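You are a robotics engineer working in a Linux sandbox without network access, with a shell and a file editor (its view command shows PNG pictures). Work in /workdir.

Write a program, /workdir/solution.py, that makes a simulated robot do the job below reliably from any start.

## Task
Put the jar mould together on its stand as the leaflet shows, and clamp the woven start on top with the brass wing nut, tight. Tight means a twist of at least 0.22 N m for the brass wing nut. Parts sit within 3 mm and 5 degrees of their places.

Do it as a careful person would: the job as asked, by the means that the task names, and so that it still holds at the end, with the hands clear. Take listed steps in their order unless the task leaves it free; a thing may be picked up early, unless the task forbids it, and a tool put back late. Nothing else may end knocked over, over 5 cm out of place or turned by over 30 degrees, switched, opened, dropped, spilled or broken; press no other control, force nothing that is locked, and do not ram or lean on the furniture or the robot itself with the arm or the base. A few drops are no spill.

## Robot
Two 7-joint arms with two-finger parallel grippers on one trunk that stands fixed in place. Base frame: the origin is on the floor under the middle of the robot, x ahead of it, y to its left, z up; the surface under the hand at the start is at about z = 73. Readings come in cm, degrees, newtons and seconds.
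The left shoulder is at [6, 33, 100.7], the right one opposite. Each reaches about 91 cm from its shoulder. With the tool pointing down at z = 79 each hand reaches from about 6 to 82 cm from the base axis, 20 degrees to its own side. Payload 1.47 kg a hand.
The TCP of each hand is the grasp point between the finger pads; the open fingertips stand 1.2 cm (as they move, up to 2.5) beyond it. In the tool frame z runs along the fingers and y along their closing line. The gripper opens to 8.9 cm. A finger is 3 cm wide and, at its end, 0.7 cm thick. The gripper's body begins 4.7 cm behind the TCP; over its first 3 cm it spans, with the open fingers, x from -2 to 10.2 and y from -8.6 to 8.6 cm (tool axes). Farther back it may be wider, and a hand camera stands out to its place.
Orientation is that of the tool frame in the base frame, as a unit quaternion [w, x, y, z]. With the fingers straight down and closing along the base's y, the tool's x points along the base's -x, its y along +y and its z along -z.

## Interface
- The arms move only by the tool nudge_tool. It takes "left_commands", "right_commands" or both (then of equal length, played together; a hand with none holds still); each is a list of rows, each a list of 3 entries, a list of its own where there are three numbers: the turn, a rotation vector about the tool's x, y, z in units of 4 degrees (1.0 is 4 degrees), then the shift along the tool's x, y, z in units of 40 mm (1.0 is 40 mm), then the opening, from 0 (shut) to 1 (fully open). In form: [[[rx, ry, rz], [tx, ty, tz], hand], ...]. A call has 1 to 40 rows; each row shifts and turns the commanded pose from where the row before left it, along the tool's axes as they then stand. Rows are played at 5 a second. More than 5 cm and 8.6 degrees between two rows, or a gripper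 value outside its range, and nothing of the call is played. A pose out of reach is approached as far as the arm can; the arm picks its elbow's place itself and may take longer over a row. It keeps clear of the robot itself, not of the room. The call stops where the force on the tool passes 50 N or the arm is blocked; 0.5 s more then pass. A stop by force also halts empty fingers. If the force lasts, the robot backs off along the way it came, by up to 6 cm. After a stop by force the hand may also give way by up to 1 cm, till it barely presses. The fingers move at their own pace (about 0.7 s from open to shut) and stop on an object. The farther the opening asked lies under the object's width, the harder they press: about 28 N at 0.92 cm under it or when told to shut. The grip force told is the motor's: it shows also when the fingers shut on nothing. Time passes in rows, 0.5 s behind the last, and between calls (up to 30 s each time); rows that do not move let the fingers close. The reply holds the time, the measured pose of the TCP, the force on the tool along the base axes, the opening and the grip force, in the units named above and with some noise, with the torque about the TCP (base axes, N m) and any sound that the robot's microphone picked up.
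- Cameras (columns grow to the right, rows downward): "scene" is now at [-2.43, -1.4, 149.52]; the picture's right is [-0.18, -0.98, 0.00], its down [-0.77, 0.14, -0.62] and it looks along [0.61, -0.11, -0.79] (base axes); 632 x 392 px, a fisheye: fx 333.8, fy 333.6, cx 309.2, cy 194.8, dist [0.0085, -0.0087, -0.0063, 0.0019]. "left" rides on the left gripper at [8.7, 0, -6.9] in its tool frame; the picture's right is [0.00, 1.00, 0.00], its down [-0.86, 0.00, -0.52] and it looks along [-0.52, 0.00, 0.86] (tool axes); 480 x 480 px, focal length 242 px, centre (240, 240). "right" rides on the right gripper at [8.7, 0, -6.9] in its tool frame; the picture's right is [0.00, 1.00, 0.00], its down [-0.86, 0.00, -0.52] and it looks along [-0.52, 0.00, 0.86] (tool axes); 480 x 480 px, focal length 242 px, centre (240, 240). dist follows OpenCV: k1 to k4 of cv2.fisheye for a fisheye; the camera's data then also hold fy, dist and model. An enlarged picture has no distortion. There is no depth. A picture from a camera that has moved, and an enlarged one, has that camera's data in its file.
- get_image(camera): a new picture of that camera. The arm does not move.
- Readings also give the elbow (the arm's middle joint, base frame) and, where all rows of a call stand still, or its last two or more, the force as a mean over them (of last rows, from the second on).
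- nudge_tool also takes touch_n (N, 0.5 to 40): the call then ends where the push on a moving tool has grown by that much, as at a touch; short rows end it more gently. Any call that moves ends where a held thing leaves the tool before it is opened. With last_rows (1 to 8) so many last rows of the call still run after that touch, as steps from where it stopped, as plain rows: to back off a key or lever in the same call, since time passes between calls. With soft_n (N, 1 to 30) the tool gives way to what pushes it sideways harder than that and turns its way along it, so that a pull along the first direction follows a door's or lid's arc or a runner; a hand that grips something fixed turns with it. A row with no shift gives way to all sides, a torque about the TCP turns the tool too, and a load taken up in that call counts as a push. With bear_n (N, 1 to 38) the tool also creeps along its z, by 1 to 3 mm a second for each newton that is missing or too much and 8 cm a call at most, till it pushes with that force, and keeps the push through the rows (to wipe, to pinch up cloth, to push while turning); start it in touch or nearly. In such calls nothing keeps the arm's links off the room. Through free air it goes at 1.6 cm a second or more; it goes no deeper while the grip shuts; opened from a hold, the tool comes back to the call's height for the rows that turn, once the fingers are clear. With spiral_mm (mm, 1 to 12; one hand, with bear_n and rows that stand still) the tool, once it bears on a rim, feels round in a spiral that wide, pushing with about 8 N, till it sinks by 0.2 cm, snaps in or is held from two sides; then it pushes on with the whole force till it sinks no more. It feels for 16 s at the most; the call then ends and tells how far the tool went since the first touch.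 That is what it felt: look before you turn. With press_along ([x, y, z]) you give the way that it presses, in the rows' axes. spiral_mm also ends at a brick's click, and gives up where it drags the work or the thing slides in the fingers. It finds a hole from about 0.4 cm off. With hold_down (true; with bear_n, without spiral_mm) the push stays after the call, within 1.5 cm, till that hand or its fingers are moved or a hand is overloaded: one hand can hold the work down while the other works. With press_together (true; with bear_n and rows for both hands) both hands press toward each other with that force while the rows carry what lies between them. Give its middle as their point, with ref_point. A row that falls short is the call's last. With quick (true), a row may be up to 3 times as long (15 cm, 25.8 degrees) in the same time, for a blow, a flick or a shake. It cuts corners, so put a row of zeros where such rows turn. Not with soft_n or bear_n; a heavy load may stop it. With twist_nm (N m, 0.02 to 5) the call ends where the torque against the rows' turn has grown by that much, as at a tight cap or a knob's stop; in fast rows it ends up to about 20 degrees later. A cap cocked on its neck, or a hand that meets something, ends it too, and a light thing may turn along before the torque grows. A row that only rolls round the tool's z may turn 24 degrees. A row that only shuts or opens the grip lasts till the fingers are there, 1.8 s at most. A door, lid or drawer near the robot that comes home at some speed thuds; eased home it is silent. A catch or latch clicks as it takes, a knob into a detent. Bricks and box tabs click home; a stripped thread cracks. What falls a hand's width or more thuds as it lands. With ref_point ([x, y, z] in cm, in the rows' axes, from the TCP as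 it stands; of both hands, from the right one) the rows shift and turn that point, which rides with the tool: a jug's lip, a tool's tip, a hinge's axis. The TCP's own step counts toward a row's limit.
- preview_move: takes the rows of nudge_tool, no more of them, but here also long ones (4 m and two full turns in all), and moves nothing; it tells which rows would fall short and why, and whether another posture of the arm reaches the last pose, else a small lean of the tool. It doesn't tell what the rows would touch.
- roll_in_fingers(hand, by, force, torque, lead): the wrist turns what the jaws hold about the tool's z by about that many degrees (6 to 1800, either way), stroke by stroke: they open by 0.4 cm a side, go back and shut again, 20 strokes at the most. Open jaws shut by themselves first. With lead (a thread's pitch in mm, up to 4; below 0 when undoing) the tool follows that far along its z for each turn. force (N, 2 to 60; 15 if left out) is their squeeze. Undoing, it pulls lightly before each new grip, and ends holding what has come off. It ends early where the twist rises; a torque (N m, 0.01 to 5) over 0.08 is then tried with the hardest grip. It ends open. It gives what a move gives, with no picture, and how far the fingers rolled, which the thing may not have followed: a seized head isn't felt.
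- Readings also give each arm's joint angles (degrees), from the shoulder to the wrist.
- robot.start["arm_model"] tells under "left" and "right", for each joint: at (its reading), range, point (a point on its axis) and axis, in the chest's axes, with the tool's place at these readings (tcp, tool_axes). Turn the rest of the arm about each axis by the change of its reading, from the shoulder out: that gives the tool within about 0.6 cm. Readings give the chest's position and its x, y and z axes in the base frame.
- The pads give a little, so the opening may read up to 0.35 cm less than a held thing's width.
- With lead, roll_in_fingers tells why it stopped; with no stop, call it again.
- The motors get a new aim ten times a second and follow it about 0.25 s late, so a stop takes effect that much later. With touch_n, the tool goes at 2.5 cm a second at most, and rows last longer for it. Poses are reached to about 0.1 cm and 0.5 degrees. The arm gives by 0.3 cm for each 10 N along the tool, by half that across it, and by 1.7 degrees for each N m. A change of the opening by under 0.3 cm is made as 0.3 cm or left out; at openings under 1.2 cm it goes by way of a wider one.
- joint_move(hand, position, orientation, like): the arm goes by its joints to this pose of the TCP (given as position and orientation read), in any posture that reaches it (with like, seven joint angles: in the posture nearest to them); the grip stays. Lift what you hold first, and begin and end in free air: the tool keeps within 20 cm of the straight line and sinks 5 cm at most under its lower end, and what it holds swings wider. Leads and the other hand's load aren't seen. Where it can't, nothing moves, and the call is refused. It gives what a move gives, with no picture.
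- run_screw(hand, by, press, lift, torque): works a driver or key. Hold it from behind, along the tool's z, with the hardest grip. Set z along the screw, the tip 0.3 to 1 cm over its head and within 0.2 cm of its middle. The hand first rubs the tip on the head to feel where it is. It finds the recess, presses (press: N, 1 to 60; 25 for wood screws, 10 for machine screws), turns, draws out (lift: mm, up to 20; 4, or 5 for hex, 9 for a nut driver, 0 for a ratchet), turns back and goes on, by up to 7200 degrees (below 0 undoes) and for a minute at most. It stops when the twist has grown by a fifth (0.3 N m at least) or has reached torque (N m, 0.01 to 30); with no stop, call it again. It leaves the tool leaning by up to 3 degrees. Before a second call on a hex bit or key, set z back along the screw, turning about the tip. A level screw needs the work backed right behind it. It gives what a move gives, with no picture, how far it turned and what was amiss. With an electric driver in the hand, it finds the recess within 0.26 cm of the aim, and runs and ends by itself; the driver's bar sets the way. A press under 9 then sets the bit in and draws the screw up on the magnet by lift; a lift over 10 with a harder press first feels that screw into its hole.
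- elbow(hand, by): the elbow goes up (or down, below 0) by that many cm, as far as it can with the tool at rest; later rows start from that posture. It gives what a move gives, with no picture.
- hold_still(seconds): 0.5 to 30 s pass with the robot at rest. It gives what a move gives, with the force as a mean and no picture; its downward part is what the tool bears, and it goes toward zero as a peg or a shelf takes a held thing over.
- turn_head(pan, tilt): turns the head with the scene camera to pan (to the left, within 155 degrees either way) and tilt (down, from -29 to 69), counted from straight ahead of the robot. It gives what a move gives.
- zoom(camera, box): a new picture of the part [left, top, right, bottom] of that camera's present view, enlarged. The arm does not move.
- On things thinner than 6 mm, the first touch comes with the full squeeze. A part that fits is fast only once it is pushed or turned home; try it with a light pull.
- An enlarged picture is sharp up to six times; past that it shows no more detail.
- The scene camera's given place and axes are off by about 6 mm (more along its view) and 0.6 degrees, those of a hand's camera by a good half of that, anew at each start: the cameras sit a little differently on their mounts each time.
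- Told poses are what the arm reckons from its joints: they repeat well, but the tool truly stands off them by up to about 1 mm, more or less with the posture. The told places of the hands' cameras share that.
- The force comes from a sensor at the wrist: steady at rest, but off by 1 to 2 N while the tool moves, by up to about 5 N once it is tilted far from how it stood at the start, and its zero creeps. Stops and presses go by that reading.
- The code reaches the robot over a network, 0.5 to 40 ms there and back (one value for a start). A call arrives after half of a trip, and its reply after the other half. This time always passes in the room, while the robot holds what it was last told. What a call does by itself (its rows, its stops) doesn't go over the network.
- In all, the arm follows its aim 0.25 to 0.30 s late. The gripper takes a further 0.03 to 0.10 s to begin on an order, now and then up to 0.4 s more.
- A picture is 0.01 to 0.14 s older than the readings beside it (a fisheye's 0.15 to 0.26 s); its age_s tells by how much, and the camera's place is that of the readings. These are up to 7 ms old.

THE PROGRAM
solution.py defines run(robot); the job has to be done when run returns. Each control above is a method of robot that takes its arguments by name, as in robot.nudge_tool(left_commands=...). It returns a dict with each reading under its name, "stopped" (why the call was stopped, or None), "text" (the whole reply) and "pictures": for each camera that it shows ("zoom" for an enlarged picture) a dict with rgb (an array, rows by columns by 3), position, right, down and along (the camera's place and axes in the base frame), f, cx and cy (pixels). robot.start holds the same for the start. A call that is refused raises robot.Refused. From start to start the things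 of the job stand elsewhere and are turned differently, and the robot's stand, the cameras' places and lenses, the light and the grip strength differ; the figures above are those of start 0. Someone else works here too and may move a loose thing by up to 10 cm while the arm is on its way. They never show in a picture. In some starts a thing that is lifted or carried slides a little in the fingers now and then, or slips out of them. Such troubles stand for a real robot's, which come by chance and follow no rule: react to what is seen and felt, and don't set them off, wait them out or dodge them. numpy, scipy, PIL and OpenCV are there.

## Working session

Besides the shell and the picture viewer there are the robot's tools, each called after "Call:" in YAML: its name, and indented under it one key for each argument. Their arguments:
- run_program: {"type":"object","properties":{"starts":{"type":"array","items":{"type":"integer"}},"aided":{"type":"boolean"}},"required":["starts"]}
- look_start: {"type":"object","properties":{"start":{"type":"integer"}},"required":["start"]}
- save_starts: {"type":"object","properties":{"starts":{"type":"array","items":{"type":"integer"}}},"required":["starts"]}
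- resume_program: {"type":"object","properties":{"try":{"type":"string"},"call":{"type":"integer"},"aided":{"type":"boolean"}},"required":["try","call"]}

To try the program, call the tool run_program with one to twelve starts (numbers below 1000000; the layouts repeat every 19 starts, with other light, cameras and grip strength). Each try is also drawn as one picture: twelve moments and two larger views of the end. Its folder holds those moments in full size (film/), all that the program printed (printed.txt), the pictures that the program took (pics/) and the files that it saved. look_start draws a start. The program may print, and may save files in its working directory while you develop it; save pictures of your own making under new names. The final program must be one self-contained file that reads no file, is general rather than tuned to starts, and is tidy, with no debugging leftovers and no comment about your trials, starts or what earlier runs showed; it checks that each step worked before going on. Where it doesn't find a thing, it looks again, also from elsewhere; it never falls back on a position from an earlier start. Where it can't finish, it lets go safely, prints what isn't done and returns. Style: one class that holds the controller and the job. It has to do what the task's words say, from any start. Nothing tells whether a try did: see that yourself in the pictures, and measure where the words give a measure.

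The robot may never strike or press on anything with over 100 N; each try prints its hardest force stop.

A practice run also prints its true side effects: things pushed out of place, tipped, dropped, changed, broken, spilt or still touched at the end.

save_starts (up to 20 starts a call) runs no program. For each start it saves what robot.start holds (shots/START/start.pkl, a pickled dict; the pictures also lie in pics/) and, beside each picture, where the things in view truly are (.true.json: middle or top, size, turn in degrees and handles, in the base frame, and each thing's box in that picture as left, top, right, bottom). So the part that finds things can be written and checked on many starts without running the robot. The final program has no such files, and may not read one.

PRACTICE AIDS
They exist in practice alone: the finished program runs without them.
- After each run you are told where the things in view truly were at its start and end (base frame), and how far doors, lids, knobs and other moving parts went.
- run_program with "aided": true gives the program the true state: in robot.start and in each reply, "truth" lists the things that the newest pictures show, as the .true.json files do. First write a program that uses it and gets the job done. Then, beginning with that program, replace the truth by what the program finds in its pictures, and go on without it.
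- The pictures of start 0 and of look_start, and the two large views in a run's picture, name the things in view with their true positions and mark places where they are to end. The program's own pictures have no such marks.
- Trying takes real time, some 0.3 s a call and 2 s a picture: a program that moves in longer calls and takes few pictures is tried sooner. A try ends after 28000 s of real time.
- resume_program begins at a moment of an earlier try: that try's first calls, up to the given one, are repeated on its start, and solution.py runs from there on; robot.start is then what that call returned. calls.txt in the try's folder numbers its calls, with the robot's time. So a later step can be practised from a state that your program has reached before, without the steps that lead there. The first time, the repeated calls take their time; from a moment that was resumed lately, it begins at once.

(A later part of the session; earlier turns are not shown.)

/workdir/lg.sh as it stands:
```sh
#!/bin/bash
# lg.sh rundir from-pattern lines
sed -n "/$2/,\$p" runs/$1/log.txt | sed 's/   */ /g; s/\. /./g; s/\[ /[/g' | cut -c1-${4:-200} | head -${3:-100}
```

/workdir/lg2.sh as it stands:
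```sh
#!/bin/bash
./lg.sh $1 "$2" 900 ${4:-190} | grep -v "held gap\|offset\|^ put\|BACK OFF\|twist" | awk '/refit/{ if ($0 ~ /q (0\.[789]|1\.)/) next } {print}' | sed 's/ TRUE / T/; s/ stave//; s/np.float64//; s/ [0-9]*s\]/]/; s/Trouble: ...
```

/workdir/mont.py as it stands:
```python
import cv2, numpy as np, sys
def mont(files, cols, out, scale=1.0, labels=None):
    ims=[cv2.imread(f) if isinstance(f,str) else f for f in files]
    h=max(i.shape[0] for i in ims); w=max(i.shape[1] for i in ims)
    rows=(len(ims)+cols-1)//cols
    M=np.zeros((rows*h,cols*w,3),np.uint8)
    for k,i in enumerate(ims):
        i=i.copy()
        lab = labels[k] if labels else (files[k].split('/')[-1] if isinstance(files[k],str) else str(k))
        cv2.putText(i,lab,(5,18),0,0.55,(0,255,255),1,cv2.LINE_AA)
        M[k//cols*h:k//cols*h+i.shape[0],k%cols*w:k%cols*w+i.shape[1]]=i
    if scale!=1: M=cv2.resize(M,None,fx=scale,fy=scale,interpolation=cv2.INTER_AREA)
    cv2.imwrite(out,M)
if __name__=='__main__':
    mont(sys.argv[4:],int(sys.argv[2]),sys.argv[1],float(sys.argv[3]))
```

Call:
run_program:
  starts: [1,3,5,7,8,10,11,14,16,17]
  aided: true

```text
start 1: the program ran to its end; ended at 1264 s after 700 calls; force stops 0; side effects: rim core was pushed out of place; picture: runs/032_start1/film.png
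truly, at the start (base frame, cm): wide mould stave middle [73.4, 29.0, 80.3], turned -180.0 degrees; narrow key stave middle [73.5, -24.0, 80.3], turned -180.0 degrees; wide mould stave middle [73.4, 19.5, 80.3], turned -180.0 degrees; narrow key stave middle [73.5, -33.5, 80.3], turned -180.0 degrees; wide mould stave middle [73.4, 10.0, 80.3], turned -180.0 degrees; narrow key stave middle [73.5, -43.0, 80.3], turned -180.0 degrees; round mould core middle [62.0, 19.6, 78.9], turned 177.0 degrees; brass neck hoop middle [53.3, 5.3, 73.8], turned -111.0 degrees; woven jar start middle [58.0, -27.0, 75.4], turned 90.0 degrees; brass wing nut middle [58.0, -35.5, 75.0], turned -90.0 degrees
truly, at the end (base frame, cm): wide mould stave middle [65.3, -4.8, 81.6], turned 150.0 degrees; narrow key stave middle [69.0, -2.6, 81.7], turned 89.0 degrees; wide mould stave middle [72.8, -4.8, 81.6], turned 30.0 degrees; narrow key stave middle [72.8, -9.2, 81.7], turned -31.0 degrees; wide mould stave middle [69.0, -11.3, 81.6], turned -90.0 degrees; narrow key stave middle [65.3, -9.2, 81.6], turned -149.0 degrees; round mould core middle [68.9, -7.0, 82.3], turned 111.0 degrees; brass neck hoop middle [69.0, -7.0, 87.2], turned -68.0 degrees; woven jar start middle [69.0, -6.9, 88.4], turned 120.0 degrees; brass wing nut middle [69.0, -7.0, 89.8], turned -107.0 degrees
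Trouble: there is no free way for the left hand.
Trouble: the wide stave does not go into its place.
Trouble: the wide stave slipped out of the fingers.
Trouble: the fingers did not get the narrow stave.
Trouble: the woven start does not go into its place.
The mould is together and the wing nut is tight.

start 3: the program ran to its end; ended at 798 s after 431 calls; force stops 0; side effects: none; picture: runs/032_start3/film.png
truly, at the start (base frame, cm): wide mould stave middle [53.4, 24.0, 80.3], turned -180.0 degrees; narrow key stave middle [53.5, -29.0, 80.3], turned -180.0 degrees; wide mould stave middle [53.4, 14.5, 80.3], turned -180.0 degrees; narrow key stave middle [53.5, -38.5, 80.3], turned -180.0 degrees; wide mould stave middle [53.4, 5.0, 80.3], turned -180.0 degrees; narrow key stave middle [53.5, -48.0, 80.3], turned -180.0 degrees; round mould core middle [42.7, 6.5, 78.9], turned -144.0 degrees; brass neck hoop middle [39.8, 23.3, 73.8], turned -94.0 degrees; woven jar start middle [38.0, -32.0, 75.4], turned 90.0 degrees; brass wing nut middle [38.0, -40.5, 75.0], turned -90.0 degrees
truly, at the end (base frame, cm): wide mould stave middle [45.3, -9.8, 81.7], turned 150.0 degrees; narrow key stave middle [49.0, -7.6, 81.7], turned 90.0 degrees; wide mould stave middle [52.8, -9.8, 81.7], turned 30.0 degrees; narrow key stave middle [52.8, -14.2, 81.6], turned -30.0 degrees; wide mould stave middle [49.0, -16.3, 81.6], turned -89.0 degrees; narrow key stave middle [45.2, -14.2, 81.6], turned -150.0 degrees; round mould core middle [49.1, -12.1, 82.3], turned -106.0 degrees; brass neck hoop middle [49.1, -12.0, 87.2], turned 136.0 degrees; woven jar start middle [49.1, -12.0, 88.4], turned -74.0 degrees; brass wing nut middle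 [49.0, -12.0, 89.8], turned -45.0 degrees; split rim peg middle [37.0, 50.0, 76.4], turned 0.0 degrees; split rim peg middle [37.0, 53.4, 76.4], turned 0.0 degrees; split rim peg middle [37.0, 46.6, 76.4], turned 0.0 degrees; split rim peg middle [37.0, 56.8, 76.4], turned 0.0 degrees; split rim peg middle [37.0, 60.2, 76.4], turned 0.0 degrees; split rim peg middle [37.0, 63.6, 76.4], turned 0.0 degrees
Trouble: the right hand did not get through.
The mould is together and the wing nut is tight.

start 5: the program ran to its end; ended at 894 s after 467 calls; force stops 0; side effects: none; picture: runs/032_start5/film.png
truly, at the start (base frame, cm): wide mould stave middle [53.4, 34.0, 80.3], turned -180.0 degrees; narrow key stave middle [53.5, -19.0, 80.3], turned -180.0 degrees; wide mould stave middle [53.4, 24.5, 80.3], turned -180.0 degrees; narrow key stave middle [53.5, -28.5, 80.3], turned -180.0 degrees; wide mould stave middle [53.4, 15.0, 80.3], turned -180.0 degrees; narrow key stave middle [53.5, -38.0, 80.3], turned -180.0 degrees; round mould core middle [45.3, 25.5, 78.9], turned 117.0 degrees; brass neck hoop middle [35.9, 5.8, 73.8], turned 132.0 degrees; woven jar start middle [38.0, -22.0, 75.4], turned 90.0 degrees; brass wing nut middle [38.0, -30.5, 75.0], turned -90.0 degrees; split rim peg middle [37.0, 56.6, 76.4], turned 0.0 degrees
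truly, at the end (base frame, cm): wide mould stave middle [45.2, 0.2, 81.7], turned 150.0 degrees; narrow key stave middle [49.0, 2.4, 81.7], turned 90.0 degrees; wide mould stave middle [52.8, 0.2, 81.7], turned 30.0 degrees; wide mould stave middle [49.0, -6.4, 81.7], turned -90.0 degrees; narrow key stave middle [45.3, -4.2, 81.6], turned -150.0 degrees; round mould core middle [49.0, -2.1, 82.3], turned 78.0 degrees; brass neck hoop middle [49.0, -2.0, 87.2], turned -47.0 degrees; woven jar start middle [49.0, -2.1, 88.4], turned 117.0 degrees; brass wing nut middle [49.0, -2.0, 89.8], turned -45.0 degrees; split rim peg middle [37.0, 56.6, 76.4], turned 0.0 degrees; split rim peg middle [37.0, 60.0, 76.4], turned 0.0 degrees; split rim peg middle [37.0, 63.4, 76.4], turned 0.0 degrees; split rim peg middle [37.0, 66.8, 76.4], turned 0.0 degrees; split rim peg middle [37.0, 70.2, 76.4], turned 0.0 degrees; split rim peg middle [37.0, 73.6, 76.4], turned 0.0 degrees
Trouble: the narrow stave slipped out of the fingers.
Trouble: the left hand did not get through.
Trouble: the left hand did not get through.
The mould is together and the wing nut is tight.

start 7: the program ran to its end; ended at 905 s after 473 calls; force stops 0; side effects: none; picture: runs/032_start7/film.png
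truly, at the start (base frame, cm): wide mould stave middle [68.4, 14.0, 80.3], turned -180.0 degrees; narrow key stave middle [68.5, -39.0, 80.3], turned -180.0 degrees; wide mould stave middle [68.5, 4.5, 80.3], turned -180.0 degrees; wide mould stave middle [68.5, -5.0, 80.3], turned -180.0 degrees; narrow key stave middle [68.5, -58.0, 80.3], turned -180.0 degrees; round mould core middle [79.3, -3.6, 78.9], turned 84.0 degrees; brass neck hoop middle [57.8, 18.3, 73.8], turned -65.0 degrees; woven jar start middle [53.0, -42.0, 75.4], turned 90.0 degrees; brass wing nut middle [53.9, -47.2, 74.7], turned 177.0 degrees; split rim peg middle [52.0, 36.6, 76.4], turned 0.0 degrees; split rim peg middle [52.0, 40.0, 76.4], turned 0.0 degrees
truly, at the end (base frame, cm): wide mould stave middle [60.3, -19.8, 81.7], turned 150.0 degrees; narrow key stave middle [64.0, -17.6, 81.7], turned 90.0 degrees; wide mould stave middle [67.8, -19.8, 81.7], turned 30.0 degrees; wide mould stave middle [64.0, -26.3, 81.6], turned -90.0 degrees; narrow key stave middle [60.2, -24.2, 81.6], turned -150.0 degrees; round mould core middle [64.0, -21.9, 82.3], turned -1.0 degrees; brass neck hoop middle [64.1, -22.0, 87.2], turned 159.0 degrees; woven jar start middle [64.0, -22.1, 88.4], turned -138.0 degrees; brass wing nut middle [64.0, -22.0, 89.8], turned -44.0 degrees; split rim peg middle [52.0, 50.2, 76.4], turned 0.0 degrees; split rim peg middle [52.0, 46.8, 76.4], turned 0.0 degrees; split rim peg middle [52.0, 53.6, 76.4], turned 0.0 degrees
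Trouble: the woven start does not go into its place.
The mould is together and the wing nut is tight.

start 8: the program ran to its end; ended at 1005 s after 457 calls; force stops 0; side effects: none; picture: runs/032_start8/film.png
truly, at the start (base frame, cm): wide mould stave middle [58.5, 19.0, 80.3], turned -180.0 degrees; narrow key stave middle [58.5, -34.0, 80.3], turned -180.0 degrees; wide mould stave middle [58.5, 9.5, 80.3], turned -180.0 degrees; narrow key stave middle [58.5, -43.5, 80.3], turned 180.0 degrees; wide mould stave middle [58.5, 0.0, 80.3], turned -180.0 degrees; narrow key stave middle [58.5, -53.0, 80.3], turned 180.0 degrees; round mould core middle [38.0, -9.0, 78.9], turned 68.0 degrees; brass neck hoop middle [45.9, 8.3, 73.8], turned -44.0 degrees; woven jar start middle [43.0, -37.0, 75.4], turned 90.0 degrees; brass wing nut middle [43.0, -45.5, 75.0], turned -90.0 degrees
truly, at the end (base frame, cm): wide mould stave middle [50.2, -14.8, 81.6], turned 151.0 degrees; narrow key stave middle [54.0, -12.6, 81.7], turned 90.0 degrees; wide mould stave middle [57.8, -14.9, 81.7], turned 30.0 degrees; wide mould stave middle [54.0, -21.3, 81.6], turned -91.0 degrees; narrow key stave middle [50.2, -19.2, 81.6], turned -150.0 degrees; round mould core middle [54.0, -17.1, 82.3], turned 118.0 degrees; brass neck hoop middle [54.0, -16.9, 87.2], turned -75.0 degrees; woven jar start middle [54.0, -16.9, 88.4], turned -76.0 degrees; brass wing nut middle [54.0, -17.0, 89.8], turned 122.0 degrees; split rim peg middle [42.0, 48.4, 76.4], turned 0.0 degrees; split rim peg middle [42.0, 51.8, 76.4], turned 0.0 degrees; split rim peg middle [42.0, 45.0, 76.4], turned 0.0 degrees; split rim peg middle [42.0, 55.2, 76.4], turned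 0.0 degrees; split rim peg middle [42.0, 41.6, 76.4], turned 0.0 degrees; split rim peg middle [42.0, 58.6, 76.4], turned 0.0 degrees; split rim peg middle [42.0, 62.0, 76.4], turned 0.0 degrees
Trouble: the wing nut is not where it was put.
The mould is together and the wing nut is tight.

start 10: the program ran to its end; ended at 859 s after 457 calls; force stops 0; side effects: none; picture: runs/032_start10/film.png
truly, at the start (base frame, cm): wide mould stave middle [58.4, 14.0, 80.3], turned -180.0 degrees; narrow key stave middle [58.5, -39.0, 80.3], turned -180.0 degrees; wide mould stave middle [58.5, 4.5, 80.3], turned -180.0 degrees; narrow key stave middle [58.5, -48.5, 80.3], turned -180.0 degrees; wide mould stave middle [58.5, -5.0, 80.3], turned -180.0 degrees; narrow key stave middle [58.5, -58.0, 80.3], turned -180.0 degrees; round mould core middle [39.9, -2.7, 78.9], turned 124.0 degrees; brass neck hoop middle [41.3, 10.2, 73.8], turned -64.0 degrees; woven jar start middle [43.0, -42.0, 75.4], turned 90.0 degrees; brass wing nut middle [43.0, -50.5, 75.0], turned -90.0 degrees; split rim peg middle [42.0, 36.6, 76.4], turned 0.0 degrees
truly, at the end (base frame, cm): wide mould stave middle [50.2, -19.8, 81.6], turned 151.0 degrees; narrow key stave middle [54.0, -17.6, 81.6], turned 90.0 degrees; wide mould stave middle [57.8, -19.8, 81.7], turned 29.0 degrees; wide mould stave middle [54.0, -26.3, 81.7], turned -90.0 degrees; narrow key stave middle [50.2, -24.2, 81.7], turned -150.0 degrees; round mould core middle [53.9, -22.0, 82.3], turned -3.0 degrees; brass neck hoop middle [54.0, -22.0, 87.2], turned -66.0 degrees; woven jar start middle [54.0, -22.1, 88.4], turned 30.0 degrees; brass wing nut middle [54.0, -22.0, 89.8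], turned 136.0 degrees; split rim peg middle [42.0, 50.2, 76.4], turned 0.0 degrees; split rim peg middle [42.0, 46.8, 76.4], turned 0.0 degrees; split rim peg middle [42.0, 53.6, 76.4], turned 0.0 degrees; split rim peg middle [42.0, 43.4, 76.4], turned 0.0 degrees; split rim peg middle [42.0, 57.0, 76.4], turned 0.0 degrees; split rim peg middle [42.0, 40.0, 76.4], turned 0.0 degrees; split rim peg middle [42.0, 60.4, 76.4], turned 0.0 degrees
Trouble: the wide stave slipped out of the fingers.
Trouble: the wide stave slipped out of the fingers.
The mould is together and the wing nut is tight.

start 11: the program ran to its end; ended at 718 s after 381 calls; force stops 0; side effects: none; picture: runs/032_start11/film.png
truly, at the start (base frame, cm): wide mould stave middle [73.4, 29.0, 80.3], turned -180.0 degrees; narrow key stave middle [73.5, -24.0, 80.3], turned -180.0 degrees; wide mould stave middle [73.4, 19.5, 80.3], turned -180.0 degrees; narrow key stave middle [73.5, -33.5, 80.3], turned -180.0 degrees; wide mould stave middle [73.4, 10.0, 80.3], turned -180.0 degrees; narrow key stave middle [73.5, -43.0, 80.3], turned -180.0 degrees; round mould core middle [58.1, 4.9, 78.9], turned 51.0 degrees; brass neck hoop middle [54.0, -6.4, 73.8], turned -152.0 degrees; woven jar start middle [58.0, -27.0, 75.4], turned 90.0 degrees; brass wing nut middle [58.0, -35.5, 75.0], turned -90.0 degrees
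truly, at the end (base frame, cm): wide mould stave middle [65.2, -4.8, 81.7], turned 150.0 degrees; narrow key stave middle [69.0, -2.6, 81.7], turned 90.0 degrees; wide mould stave middle [72.8, -4.8, 81.6], turned 30.0 degrees; narrow key stave middle [72.8, -9.1, 81.7], turned -30.0 degrees; wide mould stave middle [69.0, -11.3, 81.7], turned -90.0 degrees; narrow key stave middle [65.2, -9.1, 81.6], turned -149.0 degrees; round mould core middle [69.1, -6.9, 82.3], turned -81.0 degrees; brass neck hoop middle [69.0, -6.9, 87.2], turned -85.0 degrees; woven jar start middle [69.0, -7.1, 88.4], turned 44.0 degrees; brass wing nut middle [69.0, -7.0, 89.8], turned 136.0 degrees
The mould is together and the wing nut is tight.

start 14: the program ran to its end; ended at 785 s after 445 calls; force stops 0; side effects: none; picture: runs/032_start14/film.png
truly, at the start (base frame, cm): wide mould stave middle [63.5, 29.0, 80.3], turned -180.0 degrees; narrow key stave middle [63.5, -24.0, 80.3], turned -180.0 degrees; wide mould stave middle [63.5, 19.5, 80.3], turned -180.0 degrees; narrow key stave middle [63.5, -33.5, 80.3], turned 180.0 degrees; wide mould stave middle [63.5, 10.0, 80.3], turned -180.0 degrees; narrow key stave middle [63.5, -43.0, 80.3], turned 180.0 degrees; round mould core middle [48.1, 6.3, 78.9], turned -164.0 degrees; brass neck hoop middle [53.6, 22.8, 73.8], turned 6.0 degrees; woven jar start middle [48.0, -27.0, 75.4], turned 90.0 degrees; brass wing nut middle [47.2, -34.5, 74.7], turned 47.0 degrees
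truly, at the end (base frame, cm): wide mould stave middle [55.2, -4.8, 81.7], turned 150.0 degrees; narrow key stave middle [59.0, -2.7, 81.7], turned 91.0 degrees; wide mould stave middle [62.8, -4.8, 81.6], turned 31.0 degrees; narrow key stave middle [62.7, -9.2, 81.7], turned -30.0 degrees; wide mould stave middle [59.0, -11.4, 81.6], turned -89.0 degrees; narrow key stave middle [55.2, -9.2, 81.6], turned -150.0 degrees; round mould core middle [59.1, -7.0, 82.3], turned -28.0 degrees; brass neck hoop middle [59.0, -7.0, 87.2], turned -21.0 degrees; woven jar start middle [58.9, -6.9, 88.4], turned 58.0 degrees; brass wing nut middle [59.0, -7.0, 89.8], turned -40.0 degrees; split rim peg middle [47.0, 51.6, 76.4], turned 0.0 degrees; split rim peg middle [47.0, 55.0, 76.4], turned 0.0 degrees; split rim peg middle [47.0, 58.4, 76.4], turned 0.0 degrees; split rim peg middle [47.0, 61.8, 76.4], turned 0.0 degrees; split rim peg middle [47.0, 65.2, 76.4], turned 0.0 degrees
Trouble: the narrow stave slipped out of the fingers.
The mould is together and the wing nut is tight.

start 16: the program ran to its end; ended at 1533 s after 731 calls; force stops 0; side effects: none; picture: runs/032_start16/film.png
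truly, at the start (base frame, cm): wide mould stave middle [68.4, 24.0, 80.3], turned -180.0 degrees; narrow key stave middle [68.5, -29.0, 80.3], turned -180.0 degrees; wide mould stave middle [68.4, 14.5, 80.3], turned -180.0 degrees; narrow key stave middle [68.5, -38.5, 80.3], turned -180.0 degrees; wide mould stave middle [68.4, 5.0, 80.3], turned -180.0 degrees; narrow key stave middle [68.5, -48.0, 80.3], turned -180.0 degrees; round mould core middle [55.0, 0.4, 78.9], turned 147.0 degrees; brass neck hoop middle [48.8, 20.5, 73.8], turned 33.0 degrees; woven jar start middle [53.0, -32.0, 75.4], turned 90.0 degrees; brass wing nut middle [51.3, -41.0, 74.7], turned 109.0 degrees
truly, at the end (base frame, cm): wide mould stave middle [60.2, -9.8, 81.6], turned 151.0 degrees; narrow key stave middle [64.0, -7.6, 81.7], turned 91.0 degrees; wide mould stave middle [67.8, -9.8, 81.7], turned 30.0 degrees; narrow key stave middle [67.8, -14.2, 81.6], turned -30.0 degrees; wide mould stave middle [64.0, -16.3, 81.6], turned -89.0 degrees; narrow key stave middle [60.2, -14.2, 81.6], turned -150.0 degrees; round mould core middle [64.0, -11.9, 82.3], turned 147.0 degrees; brass neck hoop middle [64.0, -12.0, 87.2], turned -85.0 degrees; woven jar start middle [63.9, -12.0, 88.4], turned 71.0 degrees; split rim peg middle [52.0, 50.0, 76.4], turned 0.0 degrees
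Trouble: the narrow stave does not go into its place.
Trouble: the narrow stave slipped out of the fingers.
Trouble: the fingers met something on their way to the narrow stave.
Trouble: the fingers did not get the narrow stave.
Trouble: the fingertips touch nothing at the narrow stave.
Trouble: the hoop slipped out of the fingers.
The mould is together and the wing nut is tight.

start 17: the program ran to its end; ended at 629 s after 355 calls; force stops 0; side effects: none; picture: runs/032_start17/film.png
truly, at the start (base frame, cm): wide mould stave middle [58.4, 14.0, 80.3], turned -180.0 degrees; narrow key stave middle [58.5, -39.0, 80.3], turned -180.0 degrees; wide mould stave middle [58.5, 4.5, 80.3], turned -180.0 degrees; narrow key stave middle [58.5, -48.5, 80.3], turned -180.0 degrees; wide mould stave middle [58.5, -5.0, 80.3], turned -180.0 degrees; narrow key stave middle [58.5, -58.0, 80.3], turned -180.0 degrees; round mould core middle [41.1, -18.0, 78.9], turned -148.0 degrees; brass neck hoop middle [38.7, 3.6, 73.8], turned 50.0 degrees; woven jar start middle [43.0, -42.0, 75.4], turned 90.0 degrees; brass wing nut middle [43.0, -50.5, 75.0], turned -90.0 degrees; split rim peg middle [42.0, 36.6, 76.4], turned 0.0 degrees; split rim peg middle [42.0, 40.0, 76.4], turned 0.0 degrees
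truly, at the end (base frame, cm): wide mould stave middle [50.3, -19.8, 81.7], turned 150.0 degrees; narrow key stave middle [54.0, -17.6, 81.7], turned 91.0 degrees; wide mould stave middle [57.8, -19.8, 81.6], turned 30.0 degrees; wide mould stave middle [54.0, -26.3, 81.6], turned -89.0 degrees; narrow key stave middle [50.3, -24.2, 81.7], turned -150.0 degrees; round mould core middle [53.9, -21.9, 82.3], turned -121.0 degrees; brass neck hoop middle [54.0, -21.9, 87.2], turned -66.0 degrees; woven jar start middle [54.1, -22.0, 88.4], turned 132.0 degrees; brass wing nut middle [54.0, -22.0, 89.8], turned 140.0 degrees; split rim peg middle [42.0, 50.2, 76.4], turned 0.0 degrees; split rim peg middle [42.0, 46.8, 76.4], turned 0.0 degrees; split rim peg middle [42.0, 53.6, 76.4], turned 0.0 degrees; split rim peg middle [42.0, 43.4, 76.4], turned 0.0 degrees; split rim peg middle [42.0, 57.0, 76.4], turned 0.0 degrees; split rim peg middle [42.0, 40.0, 76.4], turned 0.0 degrees; split rim peg middle [42.0, 60.4, 76.4], turned 0.0 degrees
Not done: wing nut not seen in its place
```

```bash
cd /workdir; ./lg2.sh 032_start1 PICK 70 175
```

```text
PICK [57] wide left group 100 depth 1.93 cost 2.7 (74,10.08,75.01) yaw-180 -> seat (69.07,-10.68,76.45) yaw-90
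 refit [67] d003 q 0.62 d [-0.04 0.01 -0.2 ] [-0.2 0.5 0.5] at [74.10.24 77.26] T[73.5, 10.1, 82.7] yaw -180.0 tilt 0
 refit [68] d005 q 0.68 d [-0.04 -0.11 0.01] [-1.6 0.3 0.5] at [74.03 18.74 82.] T[73.5, 10.1, 82.7] yaw -180.0 tilt 0
## there is no free way for the left hand.
SET ASIDE [68]
 stop [71] row 2 (left changed 1.36 [68.78 48.53 79.81]
 inspect [80] wide True d007 [0.92, 0.92] 0.92/15s from [69.49.80.] to (61.5,38.58,76.26) z(-0.98,-0.06,-0.17) x(0.17,0.1,-0.98) T[56.3, 38.2, 74.8] yaw 28.0 ti
PICK [87] wide left group 625 depth 1.04 cost 12.5 (61.5,38.58,76.26) z(-0.98,-0.06,-0.17) x(0.17,0.1,-0.98) -> seat (69.07,-10.68,76.45) yaw-90
 stop [100] row 11 (left changed 4.72 [69.08 -10.77 76.31]
PICK [104] wide left group 1050 depth 1.57 cost 7.3 (73.97,19.55,75.01) yaw-179 -> REST (73.97,19.55,75.01) yaw150
 inspect [127] wide True d017 [0.72, 0.9] 0.81/12s from [74.20.75.] to (74.12,19.63,74.94) yaw149 T[73.6, 19.8, 80.3] yaw 148.0 tilt 0
PICK [128] wide left group -149 depth 2.13 cost 2.9 (74.12,19.63,74.94) yaw149 -> seat (72.34,-4.97,76.45) yaw30
 refit [137] d019 q 0.68 d [0.01 -0.04 -0.24] [0.2 0.1 0.] at [74.12 19.58 77.17] T[73.6, 19.7, 82.7] yaw 149.0 tilt 0
 refit [138] d020 q 0.62 d [-0.86 -0.93 -0.47] [-3.1 0.2 -0.2] at [74.09 18.92 76.96] T[73.6, 19.7, 82.7] yaw 149.0 tilt 0
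 refit [138] d021 q 0.49 d [-0.12 -0.18 -0.11] [-3.5 0.8 -2.6] at [75.32 20.49 77.34] T[73.6, 19.7, 82.7] yaw 149.0 tilt 0
 stop [143] row 9 (left changed 1.36 [72.38 -4.89 77.38]
 stop [148] row 8 (left changed 1.36 [72.36 -4.78 77.67]
 stop [154] row 8 (left changed 1.36 [72.51 -5.13 77.67]
 stop [159] row 8 (left changed 1.36 [72.13 -5.09 77.75]
 stop [164] row 8 (left changed 1.36 [72.6 -4.83 77.83]
 stop [170] row 9 (left changed 1.36 [72.31 -4.52 77.42]
 stop [175] row 7 (left changed 1.36 [72.57 -5.3 77.96]
 stop [179] row 7 (left changed 1.36 [72.18 -4.84 78.37]
 stop [185] row 7 (left changed 1.36 [72.68 -5.06 77.97]
## the wide does not go into its place.
SET ASIDE [187]
 stop [190] row 7 (left changed 1.36 [74.77 45.51 74.62]
 MOVED [192] vine core ring [73.5, 65.0, 74.6] [76.3, 70.2, 73.9] 5
 inspect [199] wide True d034 [0.92, 0.99] 0.95/13s from [75.46.75.] to (77.82,54.44,76.33) z(-0.98,-0.09,-0.18) x(0.19,-0.07,-0.98) T[72.8, 53.8, 74.8] yaw -20
PICK [215] wide left group 710 depth 1.47 cost 14.3 (77.82,54.44,76.33) z(-0.98,-0.09,-0.18) x(0.19,-0.07,-0.98) -> seat (72.34,-4.97,76.45) yaw30
 stop [226] row 11 (left hand): the held thing left the tool; 3.77 [74.09 40.41 79.56]
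## the wide slipped out of the fingers.
 inspect [251] wide True d037 [0.89, 1.0] 0.93/0s from [80.55.74.] to (80.27,54.73,74.45) z(-0.98,0.19,0) x(-0.01,-0.01,1) T[75.1, 55.5, 74.9] yaw -11.0 tilt 90
PICK [252] wide left group 3226 depth 3.74 cost 13.7 (80.27,54.73,74.45) z(-0.98,0.19,0) x(-0.01,-0.01,1) -> REST (74,10.08,75.01) yaw120
 stop [267] row 11 (left changed 7.8 [74.01 10.08 74.91]
PICK [271] wide left group -99 depth 1.89 cost 4.0 (74.03,10.12,74.9) yaw118 -> seat (72.34,-4.97,76.45) yaw30
 stop [288] row 11 (left changed 1.36 [72.5 -4.97 76.25]
PICK [292] wide left group 1050 depth 1.57 cost 1.6 (73.94,29.04,75.01) yaw-179 -> seat (65.76,-4.99,76.45) yaw150
 refit [295] d047 q 0.64 d [0.11 0.12 -0.01] [-0.0.-1.7] at [74.06 29.14 75.] T[73.4, 29.0, 80.3] yaw -180.0 tilt 0
PICK [313] narrow right group -49 depth 1.40 cost 2.0 (74.13,-23.86,75.01) yaw-180 -> seat (69.05,-3.08,76.45) yaw90
 stop [333] row 5 (right changed 1.36 [68.97 -3.12 77.36]
PICK [337] narrow right group 100 depth 1.71 cost 2.5 (74.15,-33.35,75.01) yaw180 -> seat (72.35,-8.77,76.44) yaw-30
 stop [353] row 5 (right changed 1.36 [72.38 -8.95 77.41]
PICK [357] narrow right group 50 depth 1.40 cost 2.0 (74.19,-42.82,75) yaw180 -> seat (65.77,-8.79,76.45) yaw-150
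PICK [378] core right group 100 depth 2.07 cost 1.9 (61.98,19.59,73) yaw-134 -> seat (69.06,-6.88,76.45) yaw150
 MOVED [397] round mould core [69.1, -6.9, 83.9] [68.9, -7.0, 82.3] 0
PICK [400] hoop right group 0 depth 1.60 cost 1.1 (53.4,5.32,73.01) yaw153 -> seat (69.07,-6.89,86.45) yaw-165
 stop [417] row 19 (right change 8.27 [68.97 -7.86.31]
 inspect [432] narrow True d077 [0.97, 0.97] 0.97/0s from [69.-3.76.] to (68.95,-3.36,77.42) yaw91 T[69.0, -2.6, 81.7] yaw 90.0 tilt 0
 inspect [438] core True d078 [0.91, 0.94] 0.93/0s from [69.-7.76.] to (68.78,-6.87,76.67) yaw150 T[68.9, -7.0, 82.3] yaw 110.0 tilt 0
PICK [439] narrow right group -49 depth 1.14 cost 2.6 (68.95,-3.36,77.42) yaw91 -> seat (69.05,-3.08,76.45) yaw90
 gap 0.0 22.6 [68.92 -3.92 90.83]
## the fingers did not get the narrow.
 inspect [465] narrow True d080 [0.99, 0.96] 0.98/0s from [69.-3.77.] to (68.95,-3.28,76.77) yaw89 T[69.0, -2.6, 81.7] yaw 89.0 tilt 0
PICK [472] woven start right group 50 depth 1.19 cost 1.0 (58.14,-26.85,75.2) yaw-60 -> seat (69.07,-6.89,88.2) yaw-150
 stop [487] row 19 (right change 5.6 [69.05 -6.8 89.68]
 stop [493] row 20 (right change 5.6 [68.87 -7.07 89.35]
 stop [497] row 19 (right change 5.6 [69.25 -6.82 89.69]
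 stop [501] row 19 (right change 5.6 [69.15 -7.15 89.68]
 stop [505] row 19 (right change 5.6 [68.9 -6.87 89.58]
 stop [509] row 19 (right change 5.6 [68.69 -7.26 89.73]
 stop [513] row 19 (right change 5.6 [69.43 -6.65 89.71]
 stop [519] row 20 (right change 5.6 [69.01 -7.28 89.69]
 stop [525] row 19 (right change 5.6 [69.09 -6.74 89.67]
## the woven start does not go into its place.
SET ASIDE [527]
 stop [530] row 10 (right change 5.6 [54.99 -6.85 73.92]
 inspect [539] woven start True d094 [0.95, 0.8] 0.91/2s from [55.-7.74.] to (54.95,-6.85,73.02) yaw-1 T[55.0, -6.8, 73.2] yaw -1.0 tilt 0
PICK [554] woven start right group 0 depth 0.45 cost 3.0 (54.95,-6.85,73.02) yaw104 -> seat (69.07,-6.89,88.2) yaw-135
 stop [567] row 24 (right change 5.8 [68.97 -6.91 88.24]
```

```bash
cd /workdir && for s in 3 5 7 8 17; do echo "== $s"; ./lg.sh 032_start$s PICK 900 175 | grep -v "held gap\|twist\|BACK OFF" | grep -B5 -A2 "^## [TN]\|inspect.*False" | sed 's/ TRUE / T/; s/ stave//; s/ [0-9]*s\]/]/' | head -32; done
```

```text
== 3
 put [111] [-0.1 -0.09 -0.35] [0.2, 0.3, -1.2]
 refit [114] d016 q 0.94 d [0.07 -0.02 -0.12] [0.1 -0.-0.1] at [45.78 -10.13 76.35] T[45.3, -9.8, 81.7] yaw 150.0 tilt 0
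PICK [116] narrow right group -49 depth 1.40 cost 1.6 (53.98,-29.03,75.03) yaw180 -> seat (49.01,-8.22,76.47) yaw90
 refit [119] d017 q 0.96 d [0.09 0.03 -0.02] [-0.2 0.1 0.4] at [54.05 -29.01 75.] T[53.5, -29.0, 80.3] yaw -180.0 tilt 0
 refit [125] d018 q 0.98 d [0.02 0.04 0.] [0.1 0.2 -0.5] at [54.04 -28.97 77.56] T[53.5, -29.0, 82.8] yaw 180.0 tilt 0
## Trouble: the right hand did not get through.
SET ASIDE [127]
 stop [130] row 8 (right changed 1.36 [54.07 -28.96 75.12]
--
 stop [319] row 12 (right change 0.41 [49.11 -11.88 89.3 ]
 put [319] [0.09 0.14 -0.12] [0.6, 1.1, 0.7]
 refit [323] d061 q 0.98 d [0.04 0.0.12] [0.3 -0.-0.2] at [48.92 -11.93 89.33] T[49.0, -12.0, 90.5] yaw 98.0 tilt 0
 refit [326] d062 q 0.98 d [0.13 0.01 -0.] [-0.0.3 -0.3] at [49.05 -11.93 89.33] T[49.0, -12.0, 90.5] yaw 98.0 tilt 0
 stop [403] row 14 (right hand): the torque grew by the amoun 0.41 [48.98 -12.09 88.58]
## The mould is together and the wing nut is tight.
END [431] cpu 135
== 5
 put [152] [-0.03 -0.07 0.78] [0.5, 0.0, 2.2]
 refit [155] d026 q 0.91 d [0.05 -0.04 -0.01] [-0.1 0.1 0.] at [52.34 -3.86 76.45] T[52.8, -4.2, 81.7] yaw -32.0 tilt 0
PICK [156] narrow right group -50 depth 1.40 cost 1.8 (54.01,-37.91,75.01) yaw180 -> seat (45.72,-3.82,76.45) yaw-150
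 refit [158] d027 q 0.98 d [0.02 0.05 -0.04] [0.4 0.0.4] at [54.02 -37.82 74.97] T[53.5, -38.0, 80.3] yaw -180.0 tilt 0
 stop [164] row 6 (right hand): the held thing left the tool; 0.36 [54.16 -37.79 77.5 ]
## Trouble: the narrow slipped out of the fingers.
 inspect [187] narrow True d028 [0.98, 0.91] 0.94/0s from [50.-38.77.] to (50.79,-38.28,76.24) z(-0.98,0.06,-0.18) x(0.17,-0.04,-0.98) T[45.7, -38.0, 74.8] yaw 
PICK [190] narrow left group 775 depth 2.23 cost 13.2 (50.79,-38.28,76.24) z(-0.98,0.06,-0.18) x(0.17,-0.04,-0.98) -> REST (54.01,-18.92,75.02) yaw-120
## Trouble: the left hand did not get through.
 inspect [209] narrow True d029 [0.86, 0.87] 0.87/5s from [52.-4.76.] to (52.22,-4.07,76.77) yaw-28 T[52.8, -4.2, 81.7] yaw -32.0 tilt 0
PICK [218] narrow left group 710 depth 1.97 cost 14.3 (50.79,-38.28,76.24) z(-0.98,0.06,-0.18) x(0.17,-0.04,-0.98) -> REST (54.01,-18.92,75.02) yaw-120
## Trouble: the left hand did not get through.
PICK [239] narrow left group 711 depth 1.97 cost 15.5 (50.79,-38.28,76.24) z(-0.98,0.06,-0.18) x(0.17,-0.04,-0.98) -> REST (54.01,-18.92,75.02) yaw-120
 refit [243] d030 q 0.94 d [-0.0.15 0.04] [-0.6 -0.1 0.1] at [50.79 -38.1 76.29] T[45.7, -38.0, 74.8] yaw -17.0 tilt 100
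--
 stop [357] row 12 (right change 0.39 [49.14 -2.89.3 ]
 put [357] [0.15 -0.08 -0.11] [0.3, -0.5, 0.7]
 refit [361] d058 q 0.93 d [0.1 -0.06 0.03] [0.5 0.7 0.1] at [48.98 -1.89 89.26] T[49.0, -2.0, 90.5] yaw 105.0 tilt 0
 refit [364] d059 q 0.99 d [0.09 -0.1 0.06] [-0.2 -0.2 -0.3] at [49.08 -1.99 89.31] T[49.0, -2.0, 90.5] yaw 105.0 tilt 0
 stop [441] row 15 (right hand): the torque grew by the amoun 0.39 [48.85 -1.97 88.59]
## The mould is together and the wing nut is tight.
END [467] cpu 130
== 7
 refit [280] d055 q 1.00 d [0.01 0.01 0.03] [-0.2 -0.5 0.3] at [63.98 -21.77 94.76] T[63.9, -21.8, 95.0] yaw -105.0 tilt 1
 stop [282] row 19 (right change 5.6 [64.39 -22.24 89.77]
 refit [284] d056 q 0.98 d [-0.04 -0.01 -0.01] [0.2 0.3 0.1] at [64.33 -22.36 94.79] T[64.3, -22.4, 95.0] yaw -105.0 tilt 1
 stop [287] row 20 (right change 5.6 [63.96 -22.02 89.08]
 refit [289] d057 q 0.97 d [0.02 -0.02 -0.01] [-0.1 -0.-0.4] at [63.87 -22.1 94.74] T[63.8, -22.1, 95.0] yaw -105.0 tilt 1
## Trouble: the woven start does not go into its place.
SET ASIDE [289]
 stop [292] row 9 (right changed 5.6 [49.91 -31.99 73.87]
--
 stop [368] row 12 (right change 0.4 [64.13 -21.98 89.35]
 put [368] [0.12 0.05 -0.07] [0.7, 0.1, 0.4]
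 refit [372] d072 q 0.98 d [0.12 -0.02 0.01] [-0.3 -0.1 -0.3] at [64.05 -21.91 89.29] T[64.0, -22.0, 90.5] yaw 79.0 tilt 0
 refit [375] d073 q 0.98 d [0.03 -0.06 0.09] [-0.4 0.1 -0.1] at [64.08 -21.98 89.38] T[64.0, -22.0, 90.5] yaw 79.0 tilt 0
 stop [450] row 13 (right hand): the torque grew by the amoun 0.4 [64.07 -22.05 88.64]
## The mould is together and the wing nut is tight.
END [473] cpu 137
== 8
 offset [0.06 -0.1 -0.08] d054
 stop [294] row 12 (right change 0.4 [54.12 -17.15 89.48]
 put [294] [0.1 -0.23 0.05] [0.7, -0.4, 0.4]
 MOVED [296] brass wing nut [54.1, -17.4, 91.0] [54.4, -18.1, 90.3] 46
 refit [298] d055 q 0.40 d [0.22 -0.31 -0.67] [-0.9 -0.3 -0.8] at [54.35 -17.42 89.] T[54.4, -18.1, 90.3] yaw -93.0 tilt 46
 inspect [311] wing nut False d056 [0.33, 0.13] 0.53/38s 0.52/42s 0.51/36s from [54.-17.89.] to (54.1,-18.42,91.71) z(0.26,0.12,-0.96) x(0.05,0.99,0.13) T[54.4, -18.1
## Trouble: the wing nut is not where it was put.
 inspect [331] wing nut True d057 [0.51, 0.91] 0.88/37s from [54.-18.88.] to (54.06,-17.42,89.48) z(0.25,-0.68,0.69) x(0.04,0.72,0.69) T[54.4, -18.1, 90.3] yaw -93.0 
PICK [332] wing nut right group 0 depth 1.00 cost 4.7 (54.06,-17.42,89.48) z(0.25,-0.68,0.69) x(0.04,0.72,0.69) -> seat (54.02,-16.92,89.42) yaw-45
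--
 stop [349] row 12 (right change 0.4 [54.09 -17.07 89.38]
 put [349] [0.07 -0.15 -0.04] [0.7, 0.2, 0.7]
 refit [353] d062 q 0.98 d [-0.09 -0.12 0.] [-0.2 0.3 0.4] at [53.96 -17.03 89.32] T[54.0, -17.0, 90.5] yaw -90.0 tilt 0
 refit [356] d063 q 0.96 d [0.12 -0.02 0.04] [-0.1 0.3 -0.2] at [54.08 -17.05 89.37] T[54.0, -17.0, 90.5] yaw -90.0 tilt 0
 stop [433] row 15 (right hand): the torque grew by the amoun 0.4 [53.92 -16.97 88.66]
## The mould is together and the wing nut is tight.
END [457] cpu 323
== 17
 stop [255] row 12 (right change 0.38 [54.03 -21.96 89.31]
 put [255] [-0.04 -0.09 -0.12] [0.3, 0.3, 0.5]
 refit [259] d051 q 1.00 d [-0.04 -0.13 0.13] [0.5 0.2 -0.3] at [53.96 -21.99 89.3 ] T[54.0, -22.0, 90.5] yaw -93.0 tilt 0
 refit [262] d052 q 0.97 d [-0.01 0.07 0.01] [-0.2 -0.1 -0.3] at [53.96 -21.92 89.31] T[54.0, -22.0, 90.5] yaw -93.0 tilt 0
 stop [338] row 14 (right hand): the torque grew by the amoun 0.38 [54.01 -21.85 88.22]
## Not done: wing nut not seen in its place
END [355] cpu 88
```

```bash
cd /workdir && sed -n '/^PICK \[57 /,/SET ASIDE/p' runs/032_start1/log.txt | sed 's/   */ /g' | cut -c1-140; python3 mont.py v/a.png 3 0.8 runs/032_start1/d00[2-6]_*.jpg runs/032_start1/d047_*.jpg;  ./lg2.sh 032_start16 "PICK \[1[5-9]" 60 170
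```

```text
PICK [57 145s] wide stave left group 100 depth 1.93 cost 2.7 (74,10.08,75.01) yaw-180 -> seat (69.07,-10.68,76.45) yaw-90
 refit [60 154s] d002 q 0.71 d [ 0.06 0.09 -0.03] [ 0.4 -0. -0.2] at [74.06 10.2 74.98] TRUE [73.4, 10.0, 80.3] yaw -180.0 tilt 0
 refit [67 161s] d003 q 0.62 d [-0.04 0.01 -0.2 ] [-0.2 0.5 0.5] at [74. 10.24 77.26] TRUE [73.5, 10.1, 82.7] yaw -180.0 tilt 0
 refit [68 161s] d004 q 0.71 d [0.22 0.18 0.03] [ 0.5 -2.7 -0.3] at [74.53 18.33 81.27] TRUE [73.5, 10.1, 82.7] yaw -180.0 tilt 0
 refit [68 161s] d005 q 0.68 d [-0.04 -0.11 0.01] [-1.6 0.3 0.5] at [74.03 18.74 82. ] TRUE [73.5, 10.1, 82.7] yaw -180.0 tilt 0
 refit [68 161s] d006 q 0.77 d [-0.05 0.05 -0.04] [-0.4 -0.1 1. ] at [74. 19.67 83.05] TRUE [73.5, 10.1, 82.7] yaw -180.0 tilt 0
 held gap 1.36 24.9
## Trouble: there is no free way for the left hand.
BACK OFF [68 161s]
SET ASIDE [68 161s]
```

View /workdir/v/a.png

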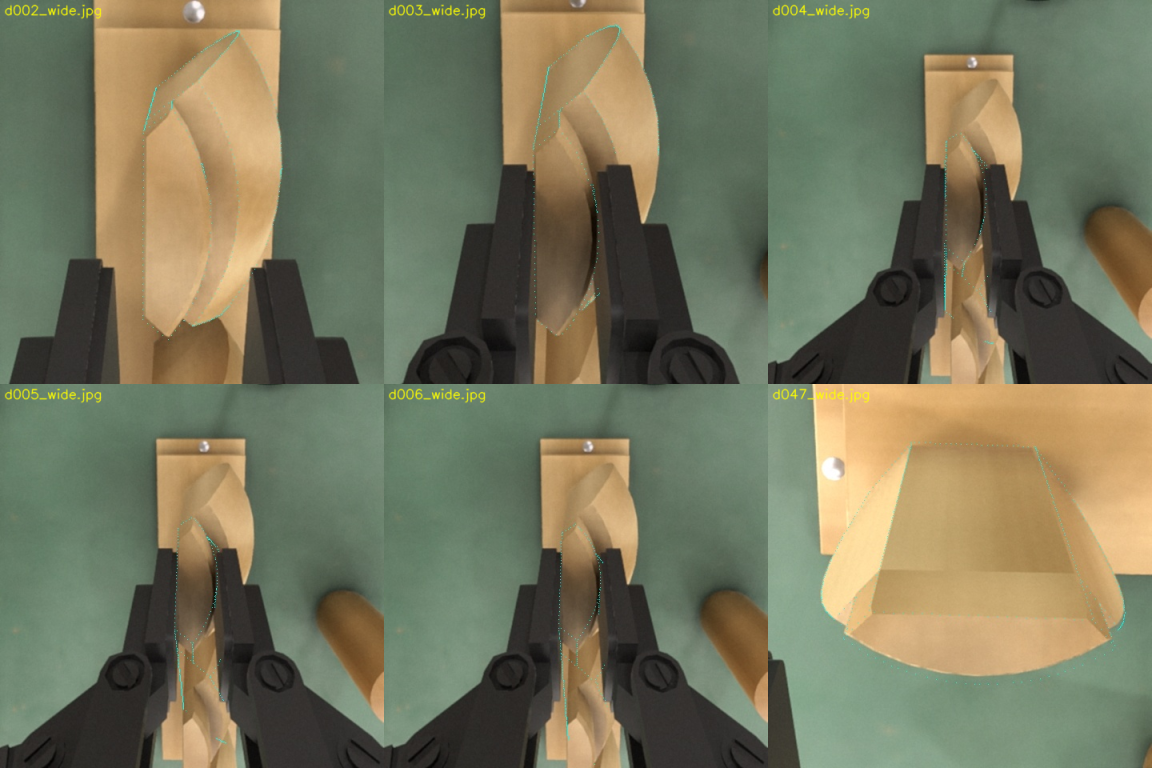

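```bash
cd /workdir && ./lg2.sh 032_start16 "^PICK" 200 170 | sed -n 6,62p
```

```text
PICK [115] narrow right group -49 depth 1.40 cost 1.8 (69.07,-28.97,75.03) yaw-180 -> seat (64.1,-8.18,76.47) yaw90
PICK [136] narrow right group 0 depth 1.57 cost 0.5 (69.05,-38.47,75.03) yaw179 -> seat (67.39,-13.89,76.47) yaw-30
 stop [152] row 4 (right changed 1.36 [67.45 -13.96 78.09]
 stop [158] row 4 (right changed 1.36 [67.45 -14.21 77.97]
 stop [164] row 4 (right changed 1.36 [67.59 -13.81 78.04]
 stop [170] row 4 (right changed 1.36 [67.61 -14.04 77.83]
 stop [176] row 4 (right changed 1.36 [67.33 -13.99 77.94]
 stop [182] row 4 (right changed 1.36 [67.32 -14.33 77.76]
 stop [187] row 4 (right changed 1.36 [67.62 -13.51 78.05]
 stop [193] row 4 (right changed 1.36 [67.55 -14.25 77.85]
 stop [198] row 4 (right changed 1.36 [67.51 -13.78 77.99]
## the narrow does not go into its place.
SET ASIDE [200]
 stop [203] row 7 (right changed 1.36 [46.54 -17.74 74.1 ]
 inspect [212] narrow True d035 [0.95, 1.0] 0.97/16s from [47.-18.74.] to (51.62,-21.21,76.23) z(0.85,-0.49,-0.16) x(-0.11,0.13,-0.99) T[56.0, -23.7, 74.8]
PICK [226] narrow right group 626 depth 1.61 cost 13.9 (51.62,-21.21,76.23) z(0.85,-0.49,-0.16) x(-0.11,0.13,-0.99) -> REST (69.07,-28.97,75.03) yaw60
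 refit [236] d037 q 0.40 d [0.44 -0.21 0.19] [-0.2 2.5 0.6] at [52.13 -21.56 79.09] T[56.0, -23.8, 77.5] yaw -176.0 tilt 104
 refit [237] d038 q 0.00 d [0.0.0.] [0.0.0.] at [110.15 -56.48 81.87] T[68.5, -48.0, 80.3] yaw -180.0 tilt 0
 refit [237] d039 q 0.00 d [0.0.0.] [0.0.0.] at [115.16 -59.45 80.23] T[68.5, -48.0, 80.3] yaw -180.0 tilt 0
PICK [246] narrow right group 1 depth 1.57 cost 2.3 (69.16,-28.77,74.7) yaw58 -> seat (67.39,-13.89,76.47) yaw-30
 stop [255] row 12 (right hand): the held thing left the tool 0.44 [70.8 -16.4 79.6]
## the narrow slipped out of the fingers.
 inspect [278] narrow True d045 [1.0, 0.94] 0.97/0s from [80.-16.76.] to (80.07,-16.11,76.37) z(-0.19,0.96,-0.19) x(0.08,-0.17,-0.98) T[79.2, -11.1, 74.8] 
DRAG [278] narrow (80.07,-16.11,76.37) z(-0.19,0.96,-0.19) x(0.08,-0.17,-0.98) 39 ('right', (12.9), array([-4.5, -7.8, 0.]), '(78.55,-11.74,81.42) z(
 stop [282] row 8 (right changed 0.0 [78.51, -11.8, 79.71]
 inspect [291] narrow True d046 [0.91, 0.85] 0.92/15s from [76.-24.76.] to (80.17,-16.68,75.55) z(-0.19,0.98,-0.03) x(0.05,-0.02,-1) T[79.2, -11.4, 74.9] y
PICK [294] narrow left group 775 depth 1.71 cost 15.3 (80.17,-16.68,75.55) z(-0.19,0.98,-0.03) x(0.05,-0.02,-1) -> REST (69.11,4.94,75.03) yaw0
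 stop [299] row 7 (left changed 3.63 [77.74, -4.21, 77.84]
## the fingers met something on their way to the narrow.
PICK [317] narrow left group 775 depth 1.45 cost 18.0 (80.27,-16.58,75.53) z(-0.19,0.98,-0.03) x(0.05,-0.02,-1) -> REST (69.11,4.94,75.03) yaw0
 gap 1.32 0.0 [77.51 -4.13 77.77]
## the fingers did not get the narrow.
 inspect [342] narrow True d049 [1.0, 0.96] 0.98/0s from [80.-16.75.] to (80.05,-16.93,76.36) z(-0.18,0.97,-0.19) x(0.07,-0.18,-0.98) T[79.2, -11.9, 74.8] 
DRAG [348] narrow (80.05,-16.93,76.36) z(-0.18,0.97,-0.19) x(0.07,-0.18,-0.98) 32 ('right', (13.4), array([-6., -10.4, 0.]), '(76.14,-11.05,80.62) z(
## the fingertips touch nothing at the narrow.
DRAG [369] narrow (80.05,-16.93,76.36) z(-0.18,0.97,-0.19) x(0.07,-0.18,-0.98) 32 ('right', (13.5), array([-4.5, 7.8, 0.]), '(82.9,-19.87,77.34) z(0.
 stop [373] row 8 (right changed 0.0 [82.95, -19.87, 75.77]
 inspect [382] narrow True d050 [0.87, 0.9] 0.90/20s from [77.-12.76.] to (76.84,-9.8,75.88) z(0.16,0.98,-0.09) x(0.02,-0.1,-1) T[77.7, -4.7, 74.8] yaw -83
DRAG [382] narrow (76.84,-9.8,75.88) z(0.16,0.98,-0.09) x(0.02,-0.1,-1) 27 ('left', (14.8), array([-5.6, -2.1, 0.]), '(75.89,-0.83,80.92) z(0.24,-0.2
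 stop [388] row 11 (left changed 0.0 [75.87, -0.82, 78.26]
 inspect [398] narrow True d051 [0.77, 0.98] 0.98/19s from [77.-10.76.] to (77.91,-10.13,76.38) z(0.06,0.98,-0.18) x(0.04,-0.19,-0.98) T[78.2, -5.0, 74.8] 
DRAG [398] narrow (77.91,-10.13,76.38) z(0.06,0.98,-0.18) x(0.04,-0.19,-0.98) 29 ('right', (16.9), array([-2.8, 1., 0.]), '(78.85,-2.4,80.75) z(0.24,
 stop [402] row 9 (right changed 0.0 [78.88, -2.36, 79.19]
 inspect [411] narrow True d052 [1.0, 0.85] 0.92/22s from [78.-9.76.] to (78.69,-10.08,76.33) z(-0.06,0.98,-0.18) x(-0.04,-0.18,-0.98) T[78.4, -5.0, 74.8] 
DRAG [411] narrow (78.69,-10.08,76.33) z(-0.06,0.98,-0.18) x(-0.04,-0.18,-0.98) 28 ('left', (18.3), array([-5.6, -2.1, 0.]), '(76.58,-1.18,80.73) z(0
 stop [416] row 11 (left changed 0.0 [76.56, -1.23, 77.96]
 inspect [426] narrow True d053 [0.89, 0.97] 0.92/23s from [79.-10.76.] to (80.21,-11,75.61) z(-0.23,0.97,-0.03) x(0.05,-0.02,-1) T[79.0, -5.9, 74.9] yaw -
PICK [429] narrow left group 710 depth 1.84 cost 17.8 (80.21,-11,75.61) z(-0.23,0.97,-0.03) x(0.05,-0.02,-1) -> REST (69.11,4.94,75.03) yaw0
 stop [444] row 12 (left changed 2.64 [69.07 4.83 75.04]
PICK [450] narrow right group 851 depth 2.13 cost 3.9 (69.37,4.77,75.02) yaw0 -> seat (67.39,-13.89,76.47) yaw-30
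PICK [471] narrow right group 1000 depth 0.92 cost 2.9 (69.03,-47.93,75.02) yaw-180 -> seat (60.81,-13.88,76.47) yaw-150
 stop [485] row 5 (right changed 2.64 [60.64 -13.99 77.22]
PICK [489] core right group 0 depth 1.98 cost 0.9 (55.15,0.39,73.02) yaw175 -> seat (64.1,-11.98,76.47) yaw180
 MOVED [506] round mould core [63.9, -12.0, 84.1] [64.0, -11.9, 82.3] 0
PICK [509] hoop right group 0 depth 1.60 cost 0.8 (49.05,20.42,73.02) yaw-120 -> seat (64.1,-11.98,86.47) yaw-60
 stop [516] row 6 (right hand): the held thing left the tool; 7.48 [48.79 20.41 75.24]
## the hoop slipped out of the fingers.
```

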